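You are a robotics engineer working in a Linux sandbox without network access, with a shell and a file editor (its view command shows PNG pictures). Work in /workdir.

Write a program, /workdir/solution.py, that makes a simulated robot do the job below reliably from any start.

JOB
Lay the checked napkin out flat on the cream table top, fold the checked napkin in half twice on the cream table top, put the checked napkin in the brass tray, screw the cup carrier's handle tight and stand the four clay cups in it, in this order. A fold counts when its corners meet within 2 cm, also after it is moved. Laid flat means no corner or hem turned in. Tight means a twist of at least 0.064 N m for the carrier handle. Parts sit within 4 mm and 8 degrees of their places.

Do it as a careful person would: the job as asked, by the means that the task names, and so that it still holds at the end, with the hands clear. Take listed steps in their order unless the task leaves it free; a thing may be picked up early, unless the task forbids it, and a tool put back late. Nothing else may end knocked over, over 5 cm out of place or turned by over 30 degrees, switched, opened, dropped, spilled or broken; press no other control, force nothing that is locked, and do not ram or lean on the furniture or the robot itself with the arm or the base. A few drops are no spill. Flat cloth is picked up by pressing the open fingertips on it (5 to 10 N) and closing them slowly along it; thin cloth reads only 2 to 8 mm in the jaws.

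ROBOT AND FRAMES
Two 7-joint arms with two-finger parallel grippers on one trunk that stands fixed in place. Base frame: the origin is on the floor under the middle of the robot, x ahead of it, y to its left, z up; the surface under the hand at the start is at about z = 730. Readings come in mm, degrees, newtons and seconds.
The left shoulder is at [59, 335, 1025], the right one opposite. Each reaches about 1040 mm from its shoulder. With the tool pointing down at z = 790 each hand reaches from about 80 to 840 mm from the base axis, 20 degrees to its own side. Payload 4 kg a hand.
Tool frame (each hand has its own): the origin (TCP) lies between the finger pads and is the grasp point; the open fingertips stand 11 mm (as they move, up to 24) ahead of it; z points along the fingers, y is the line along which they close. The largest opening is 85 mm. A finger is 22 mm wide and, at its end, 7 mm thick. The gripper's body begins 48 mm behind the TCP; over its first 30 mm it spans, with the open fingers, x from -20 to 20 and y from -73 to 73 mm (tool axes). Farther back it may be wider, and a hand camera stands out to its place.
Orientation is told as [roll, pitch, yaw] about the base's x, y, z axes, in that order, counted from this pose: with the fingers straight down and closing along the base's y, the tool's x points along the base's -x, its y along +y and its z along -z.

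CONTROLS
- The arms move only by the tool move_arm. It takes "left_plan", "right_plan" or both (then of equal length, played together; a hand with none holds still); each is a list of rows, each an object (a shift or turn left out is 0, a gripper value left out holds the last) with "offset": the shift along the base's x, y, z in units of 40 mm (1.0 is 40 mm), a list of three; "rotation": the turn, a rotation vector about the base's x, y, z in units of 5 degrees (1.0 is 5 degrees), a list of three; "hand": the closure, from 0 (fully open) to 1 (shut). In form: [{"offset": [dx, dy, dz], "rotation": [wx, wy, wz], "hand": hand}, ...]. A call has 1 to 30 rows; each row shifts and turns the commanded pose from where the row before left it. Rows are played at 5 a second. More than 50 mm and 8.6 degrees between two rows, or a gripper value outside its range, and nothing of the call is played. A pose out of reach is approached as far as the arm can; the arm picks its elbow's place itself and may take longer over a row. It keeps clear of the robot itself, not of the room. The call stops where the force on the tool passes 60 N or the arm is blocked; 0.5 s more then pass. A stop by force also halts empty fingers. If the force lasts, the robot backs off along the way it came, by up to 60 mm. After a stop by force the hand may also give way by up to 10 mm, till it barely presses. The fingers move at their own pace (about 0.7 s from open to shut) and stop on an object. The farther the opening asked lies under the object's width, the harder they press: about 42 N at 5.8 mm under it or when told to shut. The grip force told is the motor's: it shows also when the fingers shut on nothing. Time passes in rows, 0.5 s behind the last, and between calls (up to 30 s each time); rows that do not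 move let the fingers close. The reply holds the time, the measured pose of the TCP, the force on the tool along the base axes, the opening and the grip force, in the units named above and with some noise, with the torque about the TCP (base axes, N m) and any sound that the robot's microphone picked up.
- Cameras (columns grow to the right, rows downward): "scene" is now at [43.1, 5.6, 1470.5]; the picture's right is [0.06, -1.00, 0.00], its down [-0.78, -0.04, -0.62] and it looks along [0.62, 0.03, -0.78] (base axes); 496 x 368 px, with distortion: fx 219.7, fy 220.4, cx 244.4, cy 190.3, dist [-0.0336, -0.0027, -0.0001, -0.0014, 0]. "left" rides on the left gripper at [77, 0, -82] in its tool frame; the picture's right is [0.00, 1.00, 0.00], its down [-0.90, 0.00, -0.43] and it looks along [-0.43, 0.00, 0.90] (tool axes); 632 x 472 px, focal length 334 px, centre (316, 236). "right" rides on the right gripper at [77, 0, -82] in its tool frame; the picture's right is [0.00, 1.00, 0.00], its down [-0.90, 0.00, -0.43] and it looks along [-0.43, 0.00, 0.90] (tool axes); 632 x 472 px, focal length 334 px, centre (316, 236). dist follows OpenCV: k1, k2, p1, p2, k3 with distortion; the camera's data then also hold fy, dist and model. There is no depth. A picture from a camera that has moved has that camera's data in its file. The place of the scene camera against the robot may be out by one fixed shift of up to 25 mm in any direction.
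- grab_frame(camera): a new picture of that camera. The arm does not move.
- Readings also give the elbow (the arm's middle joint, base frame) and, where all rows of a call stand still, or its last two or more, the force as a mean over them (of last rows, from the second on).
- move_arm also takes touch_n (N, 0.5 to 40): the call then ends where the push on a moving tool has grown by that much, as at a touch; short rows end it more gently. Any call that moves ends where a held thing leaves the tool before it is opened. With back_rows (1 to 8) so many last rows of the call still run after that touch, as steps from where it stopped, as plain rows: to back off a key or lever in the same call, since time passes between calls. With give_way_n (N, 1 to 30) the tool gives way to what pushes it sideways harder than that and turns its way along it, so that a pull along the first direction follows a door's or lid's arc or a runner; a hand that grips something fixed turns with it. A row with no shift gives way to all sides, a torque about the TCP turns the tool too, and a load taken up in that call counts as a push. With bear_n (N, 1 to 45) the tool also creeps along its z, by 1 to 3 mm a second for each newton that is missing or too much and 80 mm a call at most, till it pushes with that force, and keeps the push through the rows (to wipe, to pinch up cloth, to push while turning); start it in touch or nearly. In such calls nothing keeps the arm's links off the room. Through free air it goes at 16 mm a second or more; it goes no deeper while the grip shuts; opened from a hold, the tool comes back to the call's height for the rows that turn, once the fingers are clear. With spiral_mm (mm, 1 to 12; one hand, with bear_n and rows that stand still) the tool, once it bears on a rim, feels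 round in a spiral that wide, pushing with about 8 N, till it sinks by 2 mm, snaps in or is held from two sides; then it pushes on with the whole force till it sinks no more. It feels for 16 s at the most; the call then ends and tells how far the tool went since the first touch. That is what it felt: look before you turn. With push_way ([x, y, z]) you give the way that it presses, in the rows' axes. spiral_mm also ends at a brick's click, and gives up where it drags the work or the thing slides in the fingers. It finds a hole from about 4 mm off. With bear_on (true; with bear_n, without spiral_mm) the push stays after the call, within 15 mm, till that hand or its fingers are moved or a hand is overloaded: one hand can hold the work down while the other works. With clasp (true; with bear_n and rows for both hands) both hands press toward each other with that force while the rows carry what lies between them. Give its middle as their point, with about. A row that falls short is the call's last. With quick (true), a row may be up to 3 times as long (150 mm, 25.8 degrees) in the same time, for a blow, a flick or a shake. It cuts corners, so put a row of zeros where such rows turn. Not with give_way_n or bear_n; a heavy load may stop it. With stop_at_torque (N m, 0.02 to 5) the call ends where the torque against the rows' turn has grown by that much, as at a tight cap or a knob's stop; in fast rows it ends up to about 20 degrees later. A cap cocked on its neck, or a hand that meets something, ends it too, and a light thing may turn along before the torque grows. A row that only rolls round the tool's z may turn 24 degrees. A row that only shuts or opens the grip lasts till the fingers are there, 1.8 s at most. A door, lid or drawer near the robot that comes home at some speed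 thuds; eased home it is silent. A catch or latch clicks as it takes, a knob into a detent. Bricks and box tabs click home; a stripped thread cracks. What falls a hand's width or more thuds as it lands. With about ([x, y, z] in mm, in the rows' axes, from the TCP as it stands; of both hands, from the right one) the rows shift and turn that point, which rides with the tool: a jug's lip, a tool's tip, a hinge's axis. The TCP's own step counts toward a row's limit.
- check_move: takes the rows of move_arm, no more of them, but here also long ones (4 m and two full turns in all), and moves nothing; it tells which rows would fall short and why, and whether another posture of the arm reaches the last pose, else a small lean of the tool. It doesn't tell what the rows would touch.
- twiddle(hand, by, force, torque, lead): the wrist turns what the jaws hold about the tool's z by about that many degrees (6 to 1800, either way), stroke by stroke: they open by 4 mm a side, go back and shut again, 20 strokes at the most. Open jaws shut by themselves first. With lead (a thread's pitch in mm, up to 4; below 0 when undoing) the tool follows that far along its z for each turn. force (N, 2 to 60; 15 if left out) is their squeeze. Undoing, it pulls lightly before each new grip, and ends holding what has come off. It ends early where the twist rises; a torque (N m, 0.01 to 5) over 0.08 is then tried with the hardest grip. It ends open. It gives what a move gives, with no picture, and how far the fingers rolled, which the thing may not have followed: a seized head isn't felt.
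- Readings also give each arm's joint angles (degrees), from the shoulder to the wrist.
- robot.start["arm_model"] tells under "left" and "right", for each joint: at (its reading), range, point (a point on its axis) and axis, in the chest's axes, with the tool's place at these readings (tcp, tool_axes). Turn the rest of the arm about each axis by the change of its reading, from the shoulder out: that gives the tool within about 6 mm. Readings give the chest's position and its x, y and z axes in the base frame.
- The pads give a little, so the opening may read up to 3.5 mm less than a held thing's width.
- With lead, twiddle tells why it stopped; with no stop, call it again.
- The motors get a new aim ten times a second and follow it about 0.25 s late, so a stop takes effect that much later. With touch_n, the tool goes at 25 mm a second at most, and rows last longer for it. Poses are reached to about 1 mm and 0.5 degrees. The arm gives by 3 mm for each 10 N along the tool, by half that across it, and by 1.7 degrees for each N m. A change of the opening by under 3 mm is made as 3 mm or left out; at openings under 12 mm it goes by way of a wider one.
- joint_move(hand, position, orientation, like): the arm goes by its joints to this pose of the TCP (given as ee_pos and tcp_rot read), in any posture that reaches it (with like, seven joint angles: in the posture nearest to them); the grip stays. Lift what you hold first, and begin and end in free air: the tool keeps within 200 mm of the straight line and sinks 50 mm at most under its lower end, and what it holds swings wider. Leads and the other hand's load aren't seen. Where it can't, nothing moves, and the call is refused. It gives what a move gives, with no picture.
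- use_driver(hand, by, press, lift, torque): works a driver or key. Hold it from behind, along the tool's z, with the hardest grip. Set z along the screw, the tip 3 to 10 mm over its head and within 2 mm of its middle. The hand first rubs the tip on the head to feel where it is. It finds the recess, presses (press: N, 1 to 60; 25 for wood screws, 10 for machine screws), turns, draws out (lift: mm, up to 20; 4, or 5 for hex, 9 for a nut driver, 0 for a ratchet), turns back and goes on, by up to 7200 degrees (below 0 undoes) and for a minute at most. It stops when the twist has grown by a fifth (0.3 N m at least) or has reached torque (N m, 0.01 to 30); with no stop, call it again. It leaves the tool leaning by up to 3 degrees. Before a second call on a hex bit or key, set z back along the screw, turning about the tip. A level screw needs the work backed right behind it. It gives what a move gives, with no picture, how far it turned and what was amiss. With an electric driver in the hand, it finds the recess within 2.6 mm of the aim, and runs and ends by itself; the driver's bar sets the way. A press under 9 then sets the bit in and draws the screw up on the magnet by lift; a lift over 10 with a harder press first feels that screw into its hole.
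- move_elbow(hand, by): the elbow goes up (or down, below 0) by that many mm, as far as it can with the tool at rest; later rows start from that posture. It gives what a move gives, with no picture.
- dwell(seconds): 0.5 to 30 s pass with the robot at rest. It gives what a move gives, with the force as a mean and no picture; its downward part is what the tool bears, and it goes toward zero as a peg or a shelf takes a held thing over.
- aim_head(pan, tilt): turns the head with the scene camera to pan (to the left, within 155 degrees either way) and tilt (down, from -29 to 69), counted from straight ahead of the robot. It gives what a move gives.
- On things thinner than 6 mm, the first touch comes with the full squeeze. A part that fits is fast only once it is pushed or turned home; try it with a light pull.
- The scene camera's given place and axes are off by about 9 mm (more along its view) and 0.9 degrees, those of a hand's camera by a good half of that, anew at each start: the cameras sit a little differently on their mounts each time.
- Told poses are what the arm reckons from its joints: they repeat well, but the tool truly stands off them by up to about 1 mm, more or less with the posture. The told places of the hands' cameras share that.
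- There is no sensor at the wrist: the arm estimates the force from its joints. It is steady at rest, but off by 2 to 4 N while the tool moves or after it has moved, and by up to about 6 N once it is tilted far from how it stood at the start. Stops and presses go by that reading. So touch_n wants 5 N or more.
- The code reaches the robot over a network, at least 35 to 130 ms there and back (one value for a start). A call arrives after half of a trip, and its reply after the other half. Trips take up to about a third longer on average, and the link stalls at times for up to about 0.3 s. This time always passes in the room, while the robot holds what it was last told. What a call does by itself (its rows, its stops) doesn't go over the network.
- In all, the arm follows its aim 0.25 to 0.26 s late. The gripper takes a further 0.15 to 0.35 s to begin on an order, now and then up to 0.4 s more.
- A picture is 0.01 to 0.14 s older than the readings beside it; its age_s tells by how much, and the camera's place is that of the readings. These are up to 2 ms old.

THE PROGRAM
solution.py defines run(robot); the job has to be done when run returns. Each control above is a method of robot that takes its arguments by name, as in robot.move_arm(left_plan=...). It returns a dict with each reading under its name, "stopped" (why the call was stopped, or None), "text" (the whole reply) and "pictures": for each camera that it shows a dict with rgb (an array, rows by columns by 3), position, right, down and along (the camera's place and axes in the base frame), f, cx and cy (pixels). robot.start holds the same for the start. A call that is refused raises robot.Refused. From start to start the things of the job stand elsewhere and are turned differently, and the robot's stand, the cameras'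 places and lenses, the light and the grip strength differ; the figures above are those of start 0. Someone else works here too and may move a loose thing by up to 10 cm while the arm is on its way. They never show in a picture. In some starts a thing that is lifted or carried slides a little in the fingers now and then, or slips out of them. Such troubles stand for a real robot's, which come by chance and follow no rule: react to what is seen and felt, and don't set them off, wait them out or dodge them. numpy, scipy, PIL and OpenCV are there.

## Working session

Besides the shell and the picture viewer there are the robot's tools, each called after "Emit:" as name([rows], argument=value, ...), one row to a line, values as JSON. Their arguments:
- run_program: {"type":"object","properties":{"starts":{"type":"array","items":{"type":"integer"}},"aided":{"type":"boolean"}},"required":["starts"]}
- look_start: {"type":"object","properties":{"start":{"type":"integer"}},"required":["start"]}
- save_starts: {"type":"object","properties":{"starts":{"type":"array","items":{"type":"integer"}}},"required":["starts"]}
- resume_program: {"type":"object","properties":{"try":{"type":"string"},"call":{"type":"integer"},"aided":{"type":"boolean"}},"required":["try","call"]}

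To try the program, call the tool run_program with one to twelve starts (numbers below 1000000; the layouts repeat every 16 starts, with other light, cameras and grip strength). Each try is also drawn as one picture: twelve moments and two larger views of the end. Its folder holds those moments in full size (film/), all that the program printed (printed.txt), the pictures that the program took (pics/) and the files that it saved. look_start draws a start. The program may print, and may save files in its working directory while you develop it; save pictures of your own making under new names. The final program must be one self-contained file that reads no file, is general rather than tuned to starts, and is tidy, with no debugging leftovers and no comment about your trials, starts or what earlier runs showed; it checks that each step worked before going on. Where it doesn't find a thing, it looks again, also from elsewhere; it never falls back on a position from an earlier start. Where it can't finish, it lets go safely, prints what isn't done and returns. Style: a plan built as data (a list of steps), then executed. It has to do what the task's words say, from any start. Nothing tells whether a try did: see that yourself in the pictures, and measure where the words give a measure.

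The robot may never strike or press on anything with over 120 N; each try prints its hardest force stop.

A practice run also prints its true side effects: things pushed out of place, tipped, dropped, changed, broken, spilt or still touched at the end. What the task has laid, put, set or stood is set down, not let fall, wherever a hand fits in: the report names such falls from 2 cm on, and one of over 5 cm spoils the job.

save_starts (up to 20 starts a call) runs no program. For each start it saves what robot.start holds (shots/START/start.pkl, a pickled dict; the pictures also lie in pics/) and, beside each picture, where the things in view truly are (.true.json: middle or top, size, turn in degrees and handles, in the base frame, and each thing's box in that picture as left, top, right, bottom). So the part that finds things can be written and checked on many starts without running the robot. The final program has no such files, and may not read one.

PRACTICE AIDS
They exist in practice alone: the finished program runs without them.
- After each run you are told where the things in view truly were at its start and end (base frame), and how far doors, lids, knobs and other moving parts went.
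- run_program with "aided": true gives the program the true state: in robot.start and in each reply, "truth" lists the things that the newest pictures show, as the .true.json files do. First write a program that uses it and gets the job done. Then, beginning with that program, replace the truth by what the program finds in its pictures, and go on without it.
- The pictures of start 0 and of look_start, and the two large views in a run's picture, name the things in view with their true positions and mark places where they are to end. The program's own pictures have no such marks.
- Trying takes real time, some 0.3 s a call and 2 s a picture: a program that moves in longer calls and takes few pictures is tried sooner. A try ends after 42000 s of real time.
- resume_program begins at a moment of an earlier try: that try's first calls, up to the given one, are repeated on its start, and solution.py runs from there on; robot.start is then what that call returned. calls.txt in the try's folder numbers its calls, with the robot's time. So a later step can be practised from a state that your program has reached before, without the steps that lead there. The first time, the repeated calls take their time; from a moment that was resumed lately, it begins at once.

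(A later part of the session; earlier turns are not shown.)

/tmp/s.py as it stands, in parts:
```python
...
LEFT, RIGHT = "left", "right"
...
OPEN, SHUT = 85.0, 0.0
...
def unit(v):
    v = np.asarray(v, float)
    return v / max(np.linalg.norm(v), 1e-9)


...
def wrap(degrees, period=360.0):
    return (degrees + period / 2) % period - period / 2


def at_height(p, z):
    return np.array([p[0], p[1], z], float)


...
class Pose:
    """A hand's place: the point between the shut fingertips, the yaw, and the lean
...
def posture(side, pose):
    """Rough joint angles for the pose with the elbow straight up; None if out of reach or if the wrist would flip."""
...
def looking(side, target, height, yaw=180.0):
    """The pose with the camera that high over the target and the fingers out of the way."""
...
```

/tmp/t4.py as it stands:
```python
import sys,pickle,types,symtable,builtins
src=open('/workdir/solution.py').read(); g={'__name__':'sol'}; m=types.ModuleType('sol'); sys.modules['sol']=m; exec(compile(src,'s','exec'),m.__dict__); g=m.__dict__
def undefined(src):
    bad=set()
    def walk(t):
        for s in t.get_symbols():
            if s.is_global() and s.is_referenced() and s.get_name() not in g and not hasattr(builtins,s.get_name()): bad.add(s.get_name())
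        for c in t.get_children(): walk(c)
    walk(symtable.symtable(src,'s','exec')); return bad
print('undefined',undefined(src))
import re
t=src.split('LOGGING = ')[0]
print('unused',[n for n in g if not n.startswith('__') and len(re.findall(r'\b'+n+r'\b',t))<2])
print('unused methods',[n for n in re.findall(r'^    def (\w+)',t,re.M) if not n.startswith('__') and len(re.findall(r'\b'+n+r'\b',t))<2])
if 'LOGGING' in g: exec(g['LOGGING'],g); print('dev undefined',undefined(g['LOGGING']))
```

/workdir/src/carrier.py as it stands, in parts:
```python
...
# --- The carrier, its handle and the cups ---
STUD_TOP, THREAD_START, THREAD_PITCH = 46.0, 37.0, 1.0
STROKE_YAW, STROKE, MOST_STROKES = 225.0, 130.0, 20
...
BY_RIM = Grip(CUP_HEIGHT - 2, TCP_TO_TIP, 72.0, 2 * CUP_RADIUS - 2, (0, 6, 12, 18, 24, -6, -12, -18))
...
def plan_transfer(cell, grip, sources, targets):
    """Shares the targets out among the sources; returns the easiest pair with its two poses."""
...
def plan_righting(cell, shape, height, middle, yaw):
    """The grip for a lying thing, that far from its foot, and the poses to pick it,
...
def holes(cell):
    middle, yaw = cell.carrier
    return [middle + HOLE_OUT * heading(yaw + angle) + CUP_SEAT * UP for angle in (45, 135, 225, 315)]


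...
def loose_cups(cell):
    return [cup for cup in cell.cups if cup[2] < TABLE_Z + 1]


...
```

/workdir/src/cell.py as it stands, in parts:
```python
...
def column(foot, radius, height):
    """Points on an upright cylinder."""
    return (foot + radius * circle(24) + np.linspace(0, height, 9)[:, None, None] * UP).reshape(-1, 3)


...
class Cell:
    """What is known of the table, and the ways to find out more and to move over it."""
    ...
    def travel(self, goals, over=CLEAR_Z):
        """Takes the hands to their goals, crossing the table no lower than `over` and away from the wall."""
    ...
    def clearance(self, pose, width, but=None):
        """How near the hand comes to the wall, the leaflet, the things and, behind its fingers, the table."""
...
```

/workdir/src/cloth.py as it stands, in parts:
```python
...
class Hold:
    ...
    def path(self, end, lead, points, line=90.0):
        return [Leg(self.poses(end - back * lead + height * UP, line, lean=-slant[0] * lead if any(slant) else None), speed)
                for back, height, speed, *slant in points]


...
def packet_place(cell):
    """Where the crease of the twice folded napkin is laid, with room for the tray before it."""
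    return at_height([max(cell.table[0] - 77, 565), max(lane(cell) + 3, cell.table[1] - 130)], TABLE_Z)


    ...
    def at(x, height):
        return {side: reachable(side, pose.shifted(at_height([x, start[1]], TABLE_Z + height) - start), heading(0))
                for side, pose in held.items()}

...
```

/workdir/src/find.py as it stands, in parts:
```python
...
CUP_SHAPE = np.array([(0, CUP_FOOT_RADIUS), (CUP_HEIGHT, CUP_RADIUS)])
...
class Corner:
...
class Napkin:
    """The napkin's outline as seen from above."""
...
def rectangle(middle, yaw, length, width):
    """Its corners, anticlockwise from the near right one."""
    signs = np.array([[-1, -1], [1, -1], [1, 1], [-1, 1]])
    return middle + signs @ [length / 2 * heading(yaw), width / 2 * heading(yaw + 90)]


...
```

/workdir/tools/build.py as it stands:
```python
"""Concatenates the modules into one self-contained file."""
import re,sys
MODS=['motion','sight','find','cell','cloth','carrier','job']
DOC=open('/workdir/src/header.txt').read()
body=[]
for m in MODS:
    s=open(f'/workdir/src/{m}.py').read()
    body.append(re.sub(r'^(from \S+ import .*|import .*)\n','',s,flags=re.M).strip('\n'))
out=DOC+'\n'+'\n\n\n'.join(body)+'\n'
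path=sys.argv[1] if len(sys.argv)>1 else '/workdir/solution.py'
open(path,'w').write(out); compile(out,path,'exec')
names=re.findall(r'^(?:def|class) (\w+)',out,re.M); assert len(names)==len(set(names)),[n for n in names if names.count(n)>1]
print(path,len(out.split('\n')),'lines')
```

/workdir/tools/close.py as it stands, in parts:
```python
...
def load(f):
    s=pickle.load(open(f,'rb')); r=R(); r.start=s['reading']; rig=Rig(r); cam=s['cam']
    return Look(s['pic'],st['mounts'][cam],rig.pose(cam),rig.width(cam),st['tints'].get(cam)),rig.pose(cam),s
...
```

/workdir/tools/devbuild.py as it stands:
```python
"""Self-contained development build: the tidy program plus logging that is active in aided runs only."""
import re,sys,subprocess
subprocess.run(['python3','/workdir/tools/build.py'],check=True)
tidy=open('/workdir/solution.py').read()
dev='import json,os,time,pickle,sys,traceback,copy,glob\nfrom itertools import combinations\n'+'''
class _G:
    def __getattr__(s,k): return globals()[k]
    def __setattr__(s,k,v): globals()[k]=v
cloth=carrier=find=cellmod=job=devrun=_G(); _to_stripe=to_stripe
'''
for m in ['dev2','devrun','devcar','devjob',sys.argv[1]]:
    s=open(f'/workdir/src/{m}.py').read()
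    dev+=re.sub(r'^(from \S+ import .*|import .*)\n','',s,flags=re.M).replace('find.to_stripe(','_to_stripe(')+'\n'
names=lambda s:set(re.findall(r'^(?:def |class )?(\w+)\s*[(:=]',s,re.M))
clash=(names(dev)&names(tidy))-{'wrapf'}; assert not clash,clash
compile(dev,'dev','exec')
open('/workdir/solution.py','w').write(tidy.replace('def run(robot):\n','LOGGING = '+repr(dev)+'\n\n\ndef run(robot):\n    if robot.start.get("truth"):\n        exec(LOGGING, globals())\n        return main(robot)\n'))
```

```bash
cd /workdir; sed -i 's/^STUD_TOP, THREAD_START, THREAD_PITCH = 46.0, 37.0, 1.0/THREAD_START, THREAD_PITCH = 37.0, 1.0/' src/carrier.py; cat > /tmp/t5.py <<'E'
import sys,json,pickle; sys.path.insert(0,'/workdir/src')
import job,cloth,cell as cm,carrier
from job import *
def r0(a): return np.round(np.array(a,float)).astype(int).tolist()
class M(Rig):
    def __init__(s,c): s.p={LEFT:Pose(np.array([450,280,1000.]),180),RIGHT:Pose(np.array([450,-280,1000.]),180)}; s.reading={f'{a}_grasp_force':30 for a in s.p}; s.log=[]
    def pose(s,a): return s.p[a]
    def width(s,a): return 2.5
    def call(s,*a,**k): return {'stopped':None}
    def swing(s,a,p): s.p[a]=p
    def reach(s,*legs,**k):
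        for l in legs:
            for a,g in l.goals.items():
                s.p[a]=g; j=posture(a,g)
                s.log.append((a,g,j))
    move=reach
class N:
    def __init__(s,m): s.middle=m; s.outline=rectangle(m,0,168,168)
    def quadrangle(s): return s.outline
    def corners(s): return [Corner(p,unit(s.middle-p)) for p in s.outline]
cm.has_moved=cloth.has_moved=lambda *a:False
Cell.look=lambda s,a:None
for s in range(16):
    T={}
    for t in json.load(open(f'/workdir/shots/{s}/pics/000_scene.true.json'))['things']: T.setdefault(t['name'],[]).append(t)
    c=Cell(M(None)); c.table=at_height(T['cream table top'][0]['top'],730); k=T['cup carrier'][0]; t=T['brass tray'][0]
    c.carrier=(at_height(k['centre'],730),k['yaw']); c.handle=at_height(T['carrier handle'][0]['centre'],730); c.cups=[at_height(t['centre'],730) for t in T['clay tea cup']]
    c.tray_home=(at_height(t['centre'],730),wrap(t['yaw'],90)); c.tray=(c.at(192,-345),0.)
    def search(what,f,side,target,height,others=None):
        c.travel({side:looking(side,target,height),**(others or {})}); return c.tray if 'tray' in what else c.napkin
    c.search=search; c.note_standing=lambda l:None; cloth.corners_meet=lambda *a:True; cloth.is_folded=lambda *a:False
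    c.napkin=N(packet_place(c)+[80,0,0]); o=f"{s} T{r0(c.table[:2])} pk{r0(packet_place(c)-c.table)[:2]} home{r0(c.tray_home[0]-c.table)[:2]}"
    for f in (fetch_tray,put_in_tray,'in',shake_out,return_tray):
        if f=='in': c.napkin=N(c.tray[0]+[6,0,4]); continue
        c.rig.log.clear()
        try: f(c)
        except Trouble as e:
            if 'rim' not in str(e) and 'come along' not in str(e): o+=f' TROUBLE {e}'
        L=c.rig.log; o+=f" | {f.__name__[:5]} lean{max(np.linalg.norm(g.lean) for a,g,j in L if g.width!=OPEN):.0f} bad{sum(j is None for a,g,j in L)} roll{max(abs(j[6]) for a,g,j in L if j):.0f}"
    print(o)
S=pickle.load(open('/workdir/runs/091_start705/state.pkl','rb')); c=Cell(None); c.__dict__.update(S); lying=c.at(-13,287); c.fallen=[column(lying,36,57)]; e=holes(c)
while loose_cups(c):
    r=plan_transfer(c,BY_RIM,loose_cups(c),e); print(r0(r[0]-c.table),r[2].yaw,round(c.clearance(r[2],72,r[0]))); c.cups=[u for u in c.cups if u is not r[0]]+[r[1]]; e=[h for h in e if h is not r[1]]
c.fallen=[]; print([r0(p.tip-c.table) for p in plan_righting(c,CUP_SHAPE,44,lying,30)[1:]])
E
python3 /tmp/t5.py
```

```text
0 T[720, 10] pk[-77, -112] home[-56, -320] | fetch lean9 bad0 roll129 | put_i lean12 bad0 roll143 | shake lean24 bad0 roll71 | retur lean0 bad0 roll129
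1 T[670, 10] pk[-77, -112] home[-115, -299] | fetch lean4 bad0 roll134 | put_i lean12 bad0 roll149 | shake lean22 bad0 roll74 | retur lean0 bad0 roll134
2 T[670, 110] pk[-77, -112] home[-25, -303] | fetch lean3 bad0 roll144 | put_i lean12 bad0 roll144 | shake lean28 bad0 roll85 | retur lean0 bad0 roll144
3 T[670, 10] pk[-77, -112] home[-36, -309] | fetch lean4 bad0 roll134 | put_i lean12 bad0 roll149 | shake lean22 bad0 roll74 | retur lean0 bad0 roll134
4 T[620, 10] pk[-55, -112] home[-102, -339] | fetch lean8 bad0 roll138 | put_i lean12 bad0 roll152 | shake lean18 bad0 roll76 | retur lean0 bad0 roll138
5 T[670, 10] pk[-77, -112] home[-117, -315] | fetch lean4 bad0 roll134 | put_i lean12 bad0 roll149 | shake lean22 bad0 roll74 | retur lean0 bad0 roll134
6 T[620, 60] pk[-55, -112] home[-76, -321] | fetch lean6 bad0 roll143 | put_i lean12 bad0 roll148 | shake lean21 bad0 roll82 | retur lean0 bad0 roll143
7 T[570, 60] pk[-5, -112] home[-85, -320] | fetch lean6 bad0 roll143 | put_i lean12 bad0 roll148 | shake lean21 bad0 roll82 | retur lean0 bad0 roll143
8 T[620, 110] pk[-55, -112] home[-28, -289] | fetch lean6 bad0 roll148 | put_i lean12 bad0 roll148 | shake lean24 bad0 roll87 | retur lean0 bad0 roll148
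9 T[620, 10] pk[-55, -112] home[-36, -320] | fetch lean8 bad0 roll138 | put_i lean12 bad0 roll152 | shake lean18 bad0 roll76 | retur lean0 bad0 roll138
10 T[720, 110] pk[-77, -112] home[-46, -294] | fetch lean10 bad0 roll139 | put_i lean12 bad0 roll139 | shake lean30 bad0 roll81 | retur lean0 bad0 roll139
11 T[670, 10] pk[-77, -112] home[-84, -295] | fetch lean4 bad0 roll134 | put_i lean12 bad0 roll149 | shake lean22 bad0 roll74 | retur lean0 bad0 roll134
12 T[670, 10] pk[-77, -112] home[-140, -302] | fetch lean4 bad0 roll134 | put_i lean12 bad0 roll149 | shake lean22 bad0 roll74 | retur lean0 bad0 roll134
13 T[670, 10] pk[-77, -112] home[-144, -315] | fetch lean4 bad0 roll134 | put_i lean12 bad0 roll149 | shake lean22 bad0 roll74 | retur lean0 bad0 roll134
14 T[720, 110] pk[-77, -112] home[-122, -309] | fetch lean10 bad0 roll139 | put_i lean12 bad0 roll139 | shake lean30 bad0 roll81 | retur lean0 bad0 roll139
15 T[670, 60] pk[-77, -112] home[-47, -317] | fetch lean4 bad0 roll140 | put_i lean12 bad0 roll145 | shake lean26 bad0 roll80 | retur lean0 bad0 roll140
[45, 266, 0] 170 20
[-59, 394, 0] 180 14
[39, 432, 0] 100 15
[[-3, 293, 14], [-160, 30, 14], [-160, 38, 16], [-160, 22, 35]]
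```

```bash
cd /workdir; python3 tools/devbuild.py var && python3 /tmp/t4.py
```

```text
/workdir/solution.py 1848 lines
undefined {'main'}
unused ['Rig', 'Cell', 'execute', 'LOGGING']
unused methods []
dev undefined set()
```

Emit:
run_program(starts=[812,813,814,815,816,817,818,819,820,821,822,823], aided=true)

```text
start 812: the program ran to its end; ended at 570 s after 264 calls; force stops 0; side effects: none; picture: runs/092_start812/film.png
truly, at the start (base frame, mm): checked napkin middle [635.0, -46.0, 745.0], its own corners [[686.0, 45.0, 739.0], [601.0, -22.0, 730.0], [592.0, -165.0, 731.0], [683.0, -87.0, 731.0]], 18% lying open; cream table top top [670.0, 10.0, 730.0], turned -90.0 degrees; tea tray top [530.0, -292.0, 734.0], turned -93.0 degrees; cup carrier middle [454.0, 344.0, 753.0], turned -88.0 degrees; clay tea cup middle [598.0, 387.0, 762.0], turned -34.0 degrees; clay tea cup middle [491.0, 127.0, 762.0], turned 82.0 degrees; clay tea cup middle [702.0, 420.0, 762.0], turned -94.0 degrees; clay tea cup middle [696.0, 313.0, 762.0], turned -77.0 degrees; carrier handle middle [625.0, 265.0, 793.0], turned -101.0 degrees; brass tray middle [530.0, -292.0, 741.0], turned -93.0 degrees; carrier leaflet middle [855.0, 209.0, 863.0], turned -87.0 degrees
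truly, at the end (base frame, mm): checked napkin middle [698.0, -95.0, 741.0], its own corners [[560.0, -96.0, 731.0], [707.0, -23.0, 735.0], [881.0, -125.0, 736.0], [704.0, -144.0, 730.0]], 28% lying open; cream table top top [670.0, 10.0, 730.0], turned -90.0 degrees; tea tray top [862.0, -338.0, 734.0], turned -90.0 degrees; cup carrier middle [454.0, 344.0, 753.0], turned -88.0 degrees; clay tea cup middle [598.0, 387.0, 762.0], turned -34.0 degrees; clay tea cup middle [491.0, 127.0, 762.0], turned 82.0 degrees; clay tea cup middle [702.0, 420.0, 762.0], turned -94.0 degrees; clay tea cup middle [696.0, 313.0, 762.0], turned -77.0 degrees; carrier handle middle [625.0, 265.0, 793.0], turned -101.0 degrees; carrier leaflet middle [855.0, 209.0, 863.0], turned -87.0 degrees
truly, parts that move: microwave turntable turns from 0 (shut) to 90 (open) degrees: 0 at the start, 0 to 0 on the way, 0 at the end; microwave door turns from 0 (shut) to 100 (open) degrees: 0 at the start, 0 to 0 on the way, 0 at the end

start 813: the program ran to its end; ended at 511 s after 203 calls; force stops 0; side effects: none; picture: runs/092_start813/film.png
truly, at the start (base frame, mm): checked napkin middle [630.0, -26.0, 745.0], its own corners [[655.0, 87.0, 731.0], [609.0, -13.0, 731.0], [612.0, -164.0, 731.0], [681.0, -33.0, 733.0]], 17% lying open; cream table top top [670.0, 10.0, 730.0], turned -90.0 degrees; tea tray top [526.0, -305.0, 734.0], turned -96.0 degrees; cup carrier middle [438.0, 324.0, 753.0], turned 120.0 degrees; clay tea cup middle [603.0, 351.0, 762.0], turned -76.0 degrees; clay tea cup middle [633.0, 266.0, 762.0], turned -173.0 degrees; clay tea cup middle [690.0, 412.0, 762.0], turned 100.0 degrees; clay tea cup middle [633.0, 162.0,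 762.0], turned -141.0 degrees; carrier handle middle [712.0, 255.0, 793.0], turned -69.0 degrees; brass tray middle [526.0, -305.0, 741.0], turned -96.0 degrees; carrier leaflet middle [869.0, 240.0, 863.0], turned -89.0 degrees
truly, at the end (base frame, mm): checked napkin middle [523.0, -304.0, 737.0], its own corners [[592.0, -397.0, 739.0], [591.0, -396.0, 737.0], [601.0, -390.0, 739.0], [591.0, -394.0, 735.0]], 26% lying open; cream table top top [670.0, 10.0, 730.0], turned -90.0 degrees; tea tray top [529.0, -302.0, 734.0], turned -95.0 degrees; cup carrier middle [441.0, 324.0, 753.0], turned 115.0 degrees; clay tea cup middle [418.0, 268.0, 771.0], turned -146.0 degrees; clay tea cup middle [464.0, 381.0, 771.0], turned -144.0 degrees; clay tea cup middle [497.0, 304.0, 771.0], turned 120.0 degrees; clay tea cup middle [384.0, 346.0, 771.0], turned -101.0 degrees; carrier handle middle [441.0, 324.0, 828.0], turned -64.0 degrees; brass tray middle [529.0, -302.0, 741.0], turned -95.0 degrees; carrier leaflet middle [869.0, 240.0, 863.0], turned -89.0 degrees; microwave door middle [628.0, -704.0, 1051.0], turned to 0.0 degrees (shut 0.0, open 100.0)
truly, parts that move: microwave turntable turns from 0 (shut) to 90 (open) degrees: 0 at the start, 0 to 0 on the way, 0 at the end; microwave door turns from 0 (shut) to 100 (open) degrees: 0 at the start, 0 to 0 on the way, 0 at the end

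start 814: the program ran to its end; ended at 505 s after 191 calls; force stops 0; side effects: none; picture: runs/092_start814/film.png
truly, at the start (base frame, mm): checked napkin middle [690.0, 58.0, 742.0], its own corners [[718.0, 171.0, 732.0], [648.0, 79.0, 730.0], [696.0, -72.0, 751.0], [766.0, 63.0, 731.0]], 18% lying open; cream table top top [720.0, 110.0, 730.0], turned -90.0 degrees; tea tray top [598.0, -199.0, 734.0], turned -88.0 degrees; cup carrier middle [528.0, 393.0, 753.0], turned 71.0 degrees; clay tea cup middle [678.0, 523.0, 762.0], turned -89.0 degrees; clay tea cup middle [740.0, 287.0, 762.0], turned 80.0 degrees; clay tea cup middle [762.0, 541.0, 762.0], turned -91.0 degrees; clay tea cup middle [728.0, 426.0, 762.0], turned -177.0 degrees; carrier handle middle [659.0, 287.0, 793.0], turned -89.0 degrees; brass tray middle [598.0, -199.0, 741.0], turned -88.0 degrees
truly, at the end (base frame, mm): checked napkin middle [592.0, -196.0, 737.0], its own corners [[678.0, -273.0, 744.0], [681.0, -270.0, 739.0], [681.0, -271.0, 737.0], [680.0, -270.0, 735.0]], 25% lying open; cream table top top [720.0, 110.0, 730.0], turned -90.0 degrees; tea tray top [599.0, -197.0, 734.0], turned -88.0 degrees; cup carrier middle [531.0, 395.0, 753.0], turned 64.0 degrees; clay tea cup middle [587.0, 415.0, 771.0], turned 42.0 degrees; clay tea cup middle [510.0, 452.0, 771.0], turned 50.0 degrees; clay tea cup middle [553.0, 338.0, 771.0], turned -56.0 degrees; clay tea cup middle [473.0, 372.0, 771.0], turned -131.0 degrees; carrier handle middle [531.0, 395.0, 828.0], turned -86.0 degrees; brass tray middle [599.0, -197.0, 741.0], turned -88.0 degrees; carrier leaflet middle [919.0, 350.0, 863.0], turned -90.0 degrees; microwave door middle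 [678.0, -604.0, 1051.0], turned to 0.0 degrees (shut 0.0, open 100.0)
truly, parts that move: microwave door turns from 0 (shut) to 100 (open) degrees: 0 at the start, 0 to 0 on the way, 0 at the end; microwave turntable turns from 0 (shut) to 90 (open) degrees: 0 at the start, 0 to 0 on the way, 0 at the end

start 815: the program ran to its end; ended at 555 s after 229 calls; force stops 0; side effects: none; picture: runs/092_start815/film.png
truly, at the start (base frame, mm): checked napkin middle [682.0, 38.0, 747.0], its own corners [[744.0, 132.0, 733.0], [653.0, 67.0, 730.0], [629.0, -72.0, 731.0], [755.0, 23.0, 730.0]], 18% lying open; cream table top top [670.0, 60.0, 730.0], turned -90.0 degrees; tea tray top [623.0, -257.0, 734.0], turned -98.0 degrees; cup carrier middle [445.0, 386.0, 753.0], turned -5.0 degrees; clay tea cup middle [617.0, 466.0, 762.0], turned 12.0 degrees; clay tea cup middle [615.0, 366.0, 762.0], turned -51.0 degrees; clay tea cup middle [715.0, 497.0, 762.0], turned -43.0 degrees; clay tea cup middle [598.0, 252.0, 762.0], turned 58.0 degrees; carrier handle middle [704.0, 325.0, 793.0], turned -96.0 degrees; brass tray middle [623.0, -257.0, 741.0], turned -98.0 degrees
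truly, at the end (base frame, mm): checked napkin middle [623.0, -256.0, 737.0], its own corners [[692.0, -349.0, 746.0], [689.0, -346.0, 745.0], [696.0, -347.0, 739.0], [690.0, -348.0, 735.0]], 25% lying open; cream table top top [670.0, 60.0, 730.0], turned -90.0 degrees; tea tray top [625.0, -256.0, 734.0], turned -98.0 degrees; cup carrier middle [445.0, 386.0, 753.0], turned -5.0 degrees; clay tea cup middle [484.0, 338.0, 771.0], turned 48.0 degrees; clay tea cup middle [405.0, 431.0, 771.0], turned -51.0 degrees; clay tea cup middle [492.0, 427.0, 771.0], turned -55.0 degrees; clay tea cup middle [398.0, 346.0, 771.0], turned 68.0 degrees; carrier handle middle [445.0, 386.0, 828.0], turned -85.0 degrees; brass tray middle [625.0, -256.0, 741.0], turned -98.0 degrees; carrier leaflet middle [871.0, 286.0, 863.0], turned -90.0 degrees; microwave door middle [628.0, -654.0, 1051.0], turned to 0.0 degrees (shut 0.0, open 100.0)
truly, parts that move: microwave door turns from 0 (shut) to 100 (open) degrees: 0 at the start, 0 to 0 on the way, 0 at the end; microwave turntable turns from 0 (shut) to 90 (open) degrees: 0 at the start, 0 to 0 on the way, 0 at the end

start 816: the program ran to its end; ended at 542 s after 217 calls; force stops 0; side effects: none; picture: runs/092_start816/film.png
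truly, at the start (base frame, mm): checked napkin middle [735.0, -15.0, 744.0], its own corners [[762.0, 96.0, 731.0], [695.0, 3.0, 730.0], [736.0, -142.0, 731.0], [808.0, 0.0, 731.0]], 18% lying open; cream table top top [720.0, 10.0, 730.0], turned -90.0 degrees; tea tray top [664.0, -310.0, 734.0], turned -96.0 degrees; cup carrier middle [507.0, 379.0, 753.0], turned -86.0 degrees; clay tea cup middle [649.0, 368.0, 762.0], turned -130.0 degrees; clay tea cup middle [615.0, 230.0, 762.0], turned 62.0 degrees; clay tea cup middle [718.0, 151.0, 762.0], turned 53.0 degrees; clay tea cup middle [741.0, 395.0, 762.0], turned -174.0 degrees; carrier handle middle [739.0, 288.0, 793.0], turned -99.0 degrees; brass tray middle [664.0, -310.0, 741.0], turned -96.0 degrees
truly, at the end (base frame, mm): checked napkin middle [658.0, -300.0, 738.0], its own corners [[735.0, -394.0, 744.0], [736.0, -384.0, 738.0], [739.0, -376.0, 740.0], [727.0, -391.0, 736.0]], 25% lying open; cream table top top [720.0, 10.0, 730.0], turned -90.0 degrees; tea tray top [664.0, -308.0, 734.0], turned -96.0 degrees; cup carrier middle [507.0, 344.0, 753.0], turned -88.0 degrees; clay tea cup middle [548.0, 388.0, 771.0], turned -131.0 degrees; clay tea cup middle [551.0, 302.0, 771.0], turned 73.0 degrees; clay tea cup middle [465.0, 298.0, 771.0], turned 74.0 degrees; clay tea cup middle [462.0, 386.0, 771.0], turned 167.0 degrees; carrier handle middle [507.0, 344.0, 828.0], turned -100.0 degrees; brass tray middle [664.0, -308.0, 741.0], turned -96.0 degrees; carrier leaflet middle [921.0, 254.0, 863.0], turned -89.0 degrees; microwave door middle [678.0, -704.0, 1051.0], turned to 0.0 degrees (shut 0.0, open 100.0)
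truly, parts that move: microwave turntable turns from 0 (shut) to 90 (open) degrees: 0 at the start, 0 to 0 on the way, 0 at the end; microwave door turns from 0 (shut) to 100 (open) degrees: 0 at the start, 0 to 0 on the way, 0 at the end

start 817: the program ran to its end; ended at 538 s after 214 calls; force stops 0; side effects: none; picture: runs/092_start817/film.png
truly, at the start (base frame, mm): checked napkin middle [676.0, -50.0, 746.0], its own corners [[720.0, 58.0, 738.0], [650.0, -24.0, 730.0], [648.0, -169.0, 757.0], [760.0, -65.0, 732.0]], 19% lying open; cream table top top [670.0, 10.0, 730.0], turned -90.0 degrees; tea tray top [555.0, -289.0, 734.0], turned -81.0 degrees; cup carrier middle [465.0, 384.0, 753.0], turned 96.0 degrees; clay tea cup middle [615.0, 265.0, 762.0], turned -154.0 degrees; clay tea cup middle [611.0, 405.0, 762.0], turned 141.0 degrees; clay tea cup middle [710.0, 442.0, 762.0], turned -91.0 degrees; clay tea cup middle [715.0, 275.0, 762.0], turned -89.0 degrees; carrier handle middle [674.0, 161.0, 793.0], turned -57.0 degrees; brass tray middle [555.0, -289.0, 741.0], turned -81.0 degrees; carrier leaflet middle [863.0, 215.0, 863.0], turned -88.0 degrees
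truly, at the end (base frame, mm): checked napkin middle [551.0, -288.0, 737.0], its own corners [[640.0, -358.0, 746.0], [643.0, -356.0, 741.0], [644.0, -358.0, 737.0], [642.0, -357.0, 735.0]], 25% lying open; cream table top top [670.0, 10.0, 730.0], turned -90.0 degrees; tea tray top [554.0, -286.0, 734.0], turned -81.0 degrees; cup carrier middle [465.0, 344.0, 753.0], turned 95.0 degrees; clay tea cup middle [420.0, 383.0, 771.0], turned -144.0 degrees; clay tea cup middle [504.0, 390.0, 771.0], turned 140.0 degrees; clay tea cup middle [511.0, 302.0, 771.0], turned -42.0 degrees; clay tea cup middle [425.0, 297.0, 771.0], turned -78.0 degrees; carrier handle middle [465.0, 344.0, 828.0], turned -38.0 degrees; brass tray middle [554.0, -286.0, 741.0], turned -81.0 degrees; carrier leaflet middle [863.0, 215.0, 863.0], turned -88.0 degrees; microwave door middle [628.0, -704.0, 1051.0], turned to 0.0 degrees (shut 0.0, open 100.0)
truly, parts that move: microwave turntable turns from 0 (shut) to 90 (open) degrees: 0 at the start, 0 to 0 on the way, 0 at the end; microwave door turns from 0 (shut) to 100 (open) degrees: 0 at the start, 0 to 0 on the way, 0 at the end

start 818: the program ran to its end; ended at 635 s after 250 calls; force stops 0; side effects: none; picture: runs/092_start818/film.png
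truly, at the start (base frame, mm): checked napkin middle [586.0, 86.0, 746.0], its own corners [[675.0, 157.0, 731.0], [566.0, 108.0, 730.0], [499.0, -10.0, 731.0], [620.0, 60.0, 730.0]], 18% lying open; cream table top top [670.0, 110.0, 730.0], turned -90.0 degrees; tea tray top [645.0, -193.0, 734.0], turned -94.0 degrees; cup carrier middle [478.0, 336.0, 753.0], turned 74.0 degrees; clay tea cup middle [631.0, 526.0, 762.0], turned -108.0 degrees; clay tea cup middle [509.0, 520.0, 762.0], turned -166.0 degrees; clay tea cup middle [718.0, 511.0, 762.0], turned 89.0 degrees; clay tea cup middle [684.0, 367.0, 762.0], turned -141.0 degrees; carrier handle middle [626.0, 251.0, 793.0], turned -118.0 degrees; brass tray middle [645.0, -193.0, 741.0], turned -94.0 degrees
truly, at the end (base frame, mm): checked napkin middle [642.0, -184.0, 738.0], its own corners [[710.0, -267.0, 742.0], [721.0, -268.0, 744.0], [721.0, -268.0, 737.0], [721.0, -263.0, 735.0]], 24% lying open; cream table top top [670.0, 110.0, 730.0], turned -90.0 degrees; tea tray top [643.0, -191.0, 734.0], turned -94.0 degrees; cup carrier middle [478.0, 336.0, 753.0], turned 72.0 degrees; clay tea cup middle [532.0, 362.0, 771.0], turned -33.0 degrees; clay tea cup middle [503.0, 282.0, 771.0], turned -125.0 degrees; clay tea cup middle [449.0, 390.0, 771.0], turned 28.0 degrees; clay tea cup middle [424.0, 308.0, 771.0], turned -66.0 degrees; carrier handle middle [478.0, 336.0, 828.0], turned -110.0 degrees; brass tray middle [643.0, -191.0, 741.0], turned -94.0 degrees; carrier leaflet middle [866.0, 360.0, 863.0], turned -89.0 degrees; microwave door middle [628.0, -604.0, 1051.0], turned to 0.0 degrees (shut 0.0, open 100.0)
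truly, parts that move: microwave door turns from 0 (shut) to 100 (open) degrees: 0 at the start, 0 to 0 on the way, 0 at the end; microwave turntable turns from 0 (shut) to 90 (open) degrees: 0 at the start, 0 to 0 on the way, 0 at the end

start 819: the program ran to its end; ended at 572 s after 239 calls; force stops 0; side effects: none; picture: runs/092_start819/film.png
truly, at the start (base frame, mm): checked napkin middle [605.0, -3.0, 746.0], its own corners [[613.0, 113.0, 732.0], [589.0, 2.0, 730.0], [608.0, -122.0, 731.0], [643.0, 27.0, 730.0]], 17% lying open; cream table top top [670.0, 10.0, 730.0], turned -90.0 degrees; tea tray top [634.0, -299.0, 734.0], turned -104.0 degrees; cup carrier middle [458.0, 289.0, 753.0], turned -83.0 degrees; clay tea cup middle [569.0, 437.0, 762.0], turned 108.0 degrees; clay tea cup middle [604.0, 310.0, 762.0], turned 124.0 degrees; clay tea cup middle [685.0, 416.0, 762.0], turned -91.0 degrees; clay tea cup middle [702.0, 338.0, 762.0], turned -90.0 degrees; carrier handle middle [686.0, 210.0, 793.0], turned -114.0 degrees; brass tray middle [634.0, -299.0, 741.0], turned -104.0 degrees; carrier leaflet middle [862.0, 238.0, 863.0], turned -93.0 degrees
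truly, at the end (base frame, mm): checked napkin middle [632.0, -294.0, 737.0], its own corners [[683.0, -398.0, 743.0], [695.0, -388.0, 738.0], [694.0, -392.0, 738.0], [694.0, -392.0, 735.0]], 26% lying open; cream table top top [670.0, 10.0, 730.0], turned -90.0 degrees; tea tray top [633.0, -298.0, 734.0], turned -104.0 degrees; cup carrier middle [458.0, 289.0, 753.0], turned -84.0 degrees; clay tea cup middle [495.0, 337.0, 771.0], turned -151.0 degrees; clay tea cup middle [412.0, 328.0, 771.0], turned 44.0 degrees; clay tea cup middle [505.0, 250.0, 771.0], turned -31.0 degrees; clay tea cup middle [419.0, 241.0, 771.0], turned -51.0 degrees; carrier handle middle [458.0, 289.0, 828.0], turned -115.0 degrees; brass tray middle [633.0, -298.0, 741.0], turned -104.0 degrees; carrier leaflet middle [862.0, 238.0, 863.0], turned -93.0 degrees; microwave door middle [628.0, -704.0, 1051.0], turned to 0.0 degrees (shut 0.0, open 100.0)
truly, parts that move: microwave turntable turns from 0 (shut) to 90 (open) degrees: 0 at the start, 0 to 0 on the way, 0 at the end; microwave door turns from 0 (shut) to 100 (open) degrees: 0 at the start, 0 to 0 on the way, 0 at the end

start 820: the program ran to its end; ended at 542 s after 218 calls; force stops 0; side effects: none; picture: runs/092_start820/film.png
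truly, at the start (base frame, mm): checked napkin middle [550.0, -5.0, 747.0], its own corners [[629.0, 82.0, 731.0], [522.0, 26.0, 731.0], [497.0, -113.0, 731.0], [602.0, -39.0, 743.0]], 17% lying open; cream table top top [620.0, 10.0, 730.0], turned -90.0 degrees; tea tray top [518.0, -330.0, 734.0], turned -90.0 degrees; cup carrier middle [406.0, 249.0, 753.0], turned -96.0 degrees; clay tea cup middle [560.0, 427.0, 762.0], turned -86.0 degrees; clay tea cup middle [587.0, 197.0, 762.0], turned 124.0 degrees; clay tea cup middle [575.0, 323.0, 762.0], turned -77.0 degrees; clay tea cup middle [670.0, 391.0, 762.0], turned 106.0 degrees; carrier handle middle [683.0, 272.0, 793.0], turned -74.0 degrees; brass tray middle [518.0, -330.0, 741.0], turned -90.0 degrees; carrier leaflet middle [819.0, 250.0, 863.0], turned -90.0 degrees
truly, at the end (base frame, mm): checked napkin middle [513.0, -327.0, 737.0], its own corners [[592.0, -411.0, 735.0], [591.0, -407.0, 741.0], [597.0, -400.0, 748.0], [590.0, -410.0, 738.0]], 25% lying open; cream table top top [620.0, 10.0, 730.0], turned -90.0 degrees; tea tray top [518.0, -325.0, 734.0], turned -89.0 degrees; cup carrier middle [406.0, 248.0, 753.0], turned -97.0 degrees; clay tea cup middle [442.0, 201.0, 771.0], turned -87.0 degrees; clay tea cup middle [454.0, 283.0, 771.0], turned 125.0 degrees; clay tea cup middle [370.0, 296.0, 771.0], turned -87.0 degrees; clay tea cup middle [357.0, 210.0, 771.0], turned 85.0 degrees; carrier handle middle [406.0, 248.0, 828.0], turned -76.0 degrees; brass tray middle [518.0, -325.0, 741.0], turned -89.0 degrees; carrier leaflet middle [819.0, 250.0, 863.0], turned -90.0 degrees; microwave door middle [578.0, -704.0, 1051.0], turned to 0.0 degrees (shut 0.0, open 100.0)
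truly, parts that move: microwave turntable turns from 0 (shut) to 90 (open) degrees: 0 at the start, 0 to 0 on the way, 0 at the end; microwave door turns from 0 (shut) to 100 (open) degrees: 0 at the start, 0 to 0 on the way, 0 at the end

start 821: the program ran to its end; ended at 549 s after 222 calls; force stops 0; side effects: none; picture: runs/092_start821/film.png
truly, at the start (base frame, mm): checked napkin middle [591.0, 26.0, 743.0], its own corners [[674.0, 103.0, 731.0], [572.0, 64.0, 730.0], [510.0, -72.0, 731.0], [663.0, 1.0, 731.0]], 19% lying open; cream table top top [670.0, 10.0, 730.0], turned -90.0 degrees; tea tray top [553.0, -305.0, 734.0], turned -97.0 degrees; cup carrier middle [472.0, 278.0, 753.0], turned -4.0 degrees; clay tea cup middle [576.0, 436.0, 762.0], turned -90.0 degrees; clay tea cup middle [611.0, 355.0, 762.0], turned -97.0 degrees; clay tea cup middle [716.0, 370.0, 762.0], turned 75.0 degrees; clay tea cup middle [613.0, 161.0, 762.0], turned 115.0 degrees; carrier handle middle [733.0, 250.0, 793.0], turned -86.0 degrees; carrier leaflet middle [872.0, 225.0, 863.0], turned -90.0 degrees; brass tray middle [553.0, -305.0, 741.0], turned -97.0 degrees
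truly, at the end (base frame, mm): checked napkin middle [546.0, -296.0, 737.0], its own corners [[619.0, -393.0, 743.0], [619.0, -384.0, 739.0], [622.0, -379.0, 736.0], [612.0, -382.0, 734.0]], 25% lying open; cream table top top [670.0, 10.0, 730.0], turned -90.0 degrees; tea tray top [556.0, -301.0, 734.0], turned -97.0 degrees; cup carrier middle [463.0, 281.0, 753.0], turned -11.0 degrees; clay tea cup middle [497.0, 231.0, 771.0], turned -80.0 degrees; clay tea cup middle [514.0, 314.0, 771.0], turned -98.0 degrees; clay tea cup middle [429.0, 331.0, 771.0], turned 65.0 degrees; clay tea cup middle [411.0, 247.0, 771.0], turned 125.0 degrees; carrier handle middle [463.0, 281.0, 828.0], turned -92.0 degrees; brass tray middle [556.0, -301.0, 741.0], turned -97.0 degrees; microwave door middle [628.0, -704.0, 1051.0], turned to 0.0 degrees (shut 0.0, open 100.0); carrier leaflet middle [872.0, 225.0, 863.0], turned -90.0 degrees
truly, parts that move: microwave turntable turns from 0 (shut) to 90 (open) degrees: 0 at the start, 0 to 0 on the way, 0 at the end; microwave door turns from 0 (shut) to 100 (open) degrees: 0 at the start, 0 to 0 on the way, 0 at the end

start 822: the program ran to its end; ended at 601 s after 290 calls; force stops 0; side effects: none; picture: runs/092_start822/film.png
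truly, at the start (base frame, mm): checked napkin middle [600.0, 60.0, 744.0], its own corners [[685.0, 146.0, 731.0], [582.0, 100.0, 731.0], [510.0, -40.0, 731.0], [644.0, 30.0, 733.0]], 17% lying open; cream table top top [620.0, 60.0, 730.0], turned -90.0 degrees; tea tray top [544.0, -261.0, 734.0], turned -93.0 degrees; cup carrier middle [456.0, 259.0, 753.0], turned -174.0 degrees; clay tea cup middle [533.0, 439.0, 762.0], turned -114.0 degrees; clay tea cup middle [642.0, 255.0, 762.0], turned -108.0 degrees; clay tea cup middle [370.0, 427.0, 762.0], turned 178.0 degrees; clay tea cup middle [659.0, 365.0, 762.0], turned -91.0 degrees; carrier handle middle [588.0, 349.0, 793.0], turned -87.0 degrees; brass tray middle [544.0, -261.0, 741.0], turned -93.0 degrees; carrier leaflet middle [812.0, 274.0, 863.0], turned -87.0 degrees
truly, at the end (base frame, mm): checked napkin middle [661.0, -28.0, 746.0], its own corners [[848.0, -47.0, 749.0], [667.0, -78.0, 738.0], [552.0, -94.0, 733.0], [709.0, -32.0, 730.0]], 23% lying open; cream table top top [620.0, 60.0, 730.0], turned -90.0 degrees; tea tray top [814.0, -286.0, 734.0], turned -90.0 degrees; cup carrier middle [456.0, 259.0, 753.0], turned -174.0 degrees; clay tea cup middle [533.0, 439.0, 762.0], turned -114.0 degrees; clay tea cup middle [642.0, 255.0, 762.0], turned -108.0 degrees; clay tea cup middle [370.0, 427.0, 762.0], turned 178.0 degrees; clay tea cup middle [659.0, 365.0, 762.0], turned -91.0 degrees; carrier handle middle [588.0, 349.0, 793.0], turned -87.0 degrees; carrier leaflet middle [812.0, 274.0, 863.0], turned -87.0 degrees
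truly, parts that move: microwave door turns from 0 (shut) to 100 (open) degrees: 0 at the start, 0 to 0 on the way, 0 at the end

start 823: the program ran to its end; ended at 396 s after 180 calls; force stops 0; side effects: none; picture: runs/092_start823/film.png
truly, at the start (base frame, mm): checked napkin middle [562.0, 74.0, 745.0], its own corners [[593.0, 188.0, 731.0], [521.0, 92.0, 730.0], [551.0, -58.0, 731.0], [628.0, 104.0, 731.0]], 20% lying open; cream table top top [570.0, 60.0, 730.0], turned -90.0 degrees; tea tray top [485.0, -260.0, 734.0], turned -94.0 degrees; cup carrier middle [359.0, 347.0, 753.0], turned -115.0 degrees; clay tea cup middle [578.0, 462.0, 762.0], turned 7.0 degrees; clay tea cup middle [513.0, 384.0, 762.0], turned -90.0 degrees; clay tea cup middle [532.0, 265.0, 762.0], turned -126.0 degrees; clay tea cup middle [452.0, 502.0, 762.0], turned 1.0 degrees; carrier handle middle [610.0, 270.0, 793.0], turned -100.0 degrees; carrier leaflet middle [758.0, 295.0, 863.0], turned -95.0 degrees; brass tray middle [485.0, -260.0, 741.0], turned -94.0 degrees
truly, at the end (base frame, mm): checked napkin middle [667.0, -48.0, 742.0], its own corners [[868.0, -61.0, 731.0], [677.0, -22.0, 731.0], [474.0, -15.0, 736.0], [710.0, -53.0, 733.0]], 26% lying open; cream table top top [570.0, 60.0, 730.0], turned -90.0 degrees; tea tray top [763.0, -288.0, 734.0], turned -90.0 degrees; cup carrier middle [359.0, 347.0, 753.0], turned -115.0 degrees; clay tea cup middle [578.0, 462.0, 762.0], turned 7.0 degrees; clay tea cup middle [513.0, 384.0, 762.0], turned -90.0 degrees; clay tea cup middle [532.0, 265.0, 762.0], turned -126.0 degrees; clay tea cup middle [452.0, 502.0, 762.0], turned 1.0 degrees; carrier handle middle [610.0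, 270.0, 793.0], turned -100.0 degrees; carrier leaflet middle [758.0, 295.0, 863.0], turned -95.0 degrees
truly, parts that move: microwave door turns from 0 (shut) to 100 (open) degrees: 0 at the start, 0 to 0 on the way, 0 at the end
```

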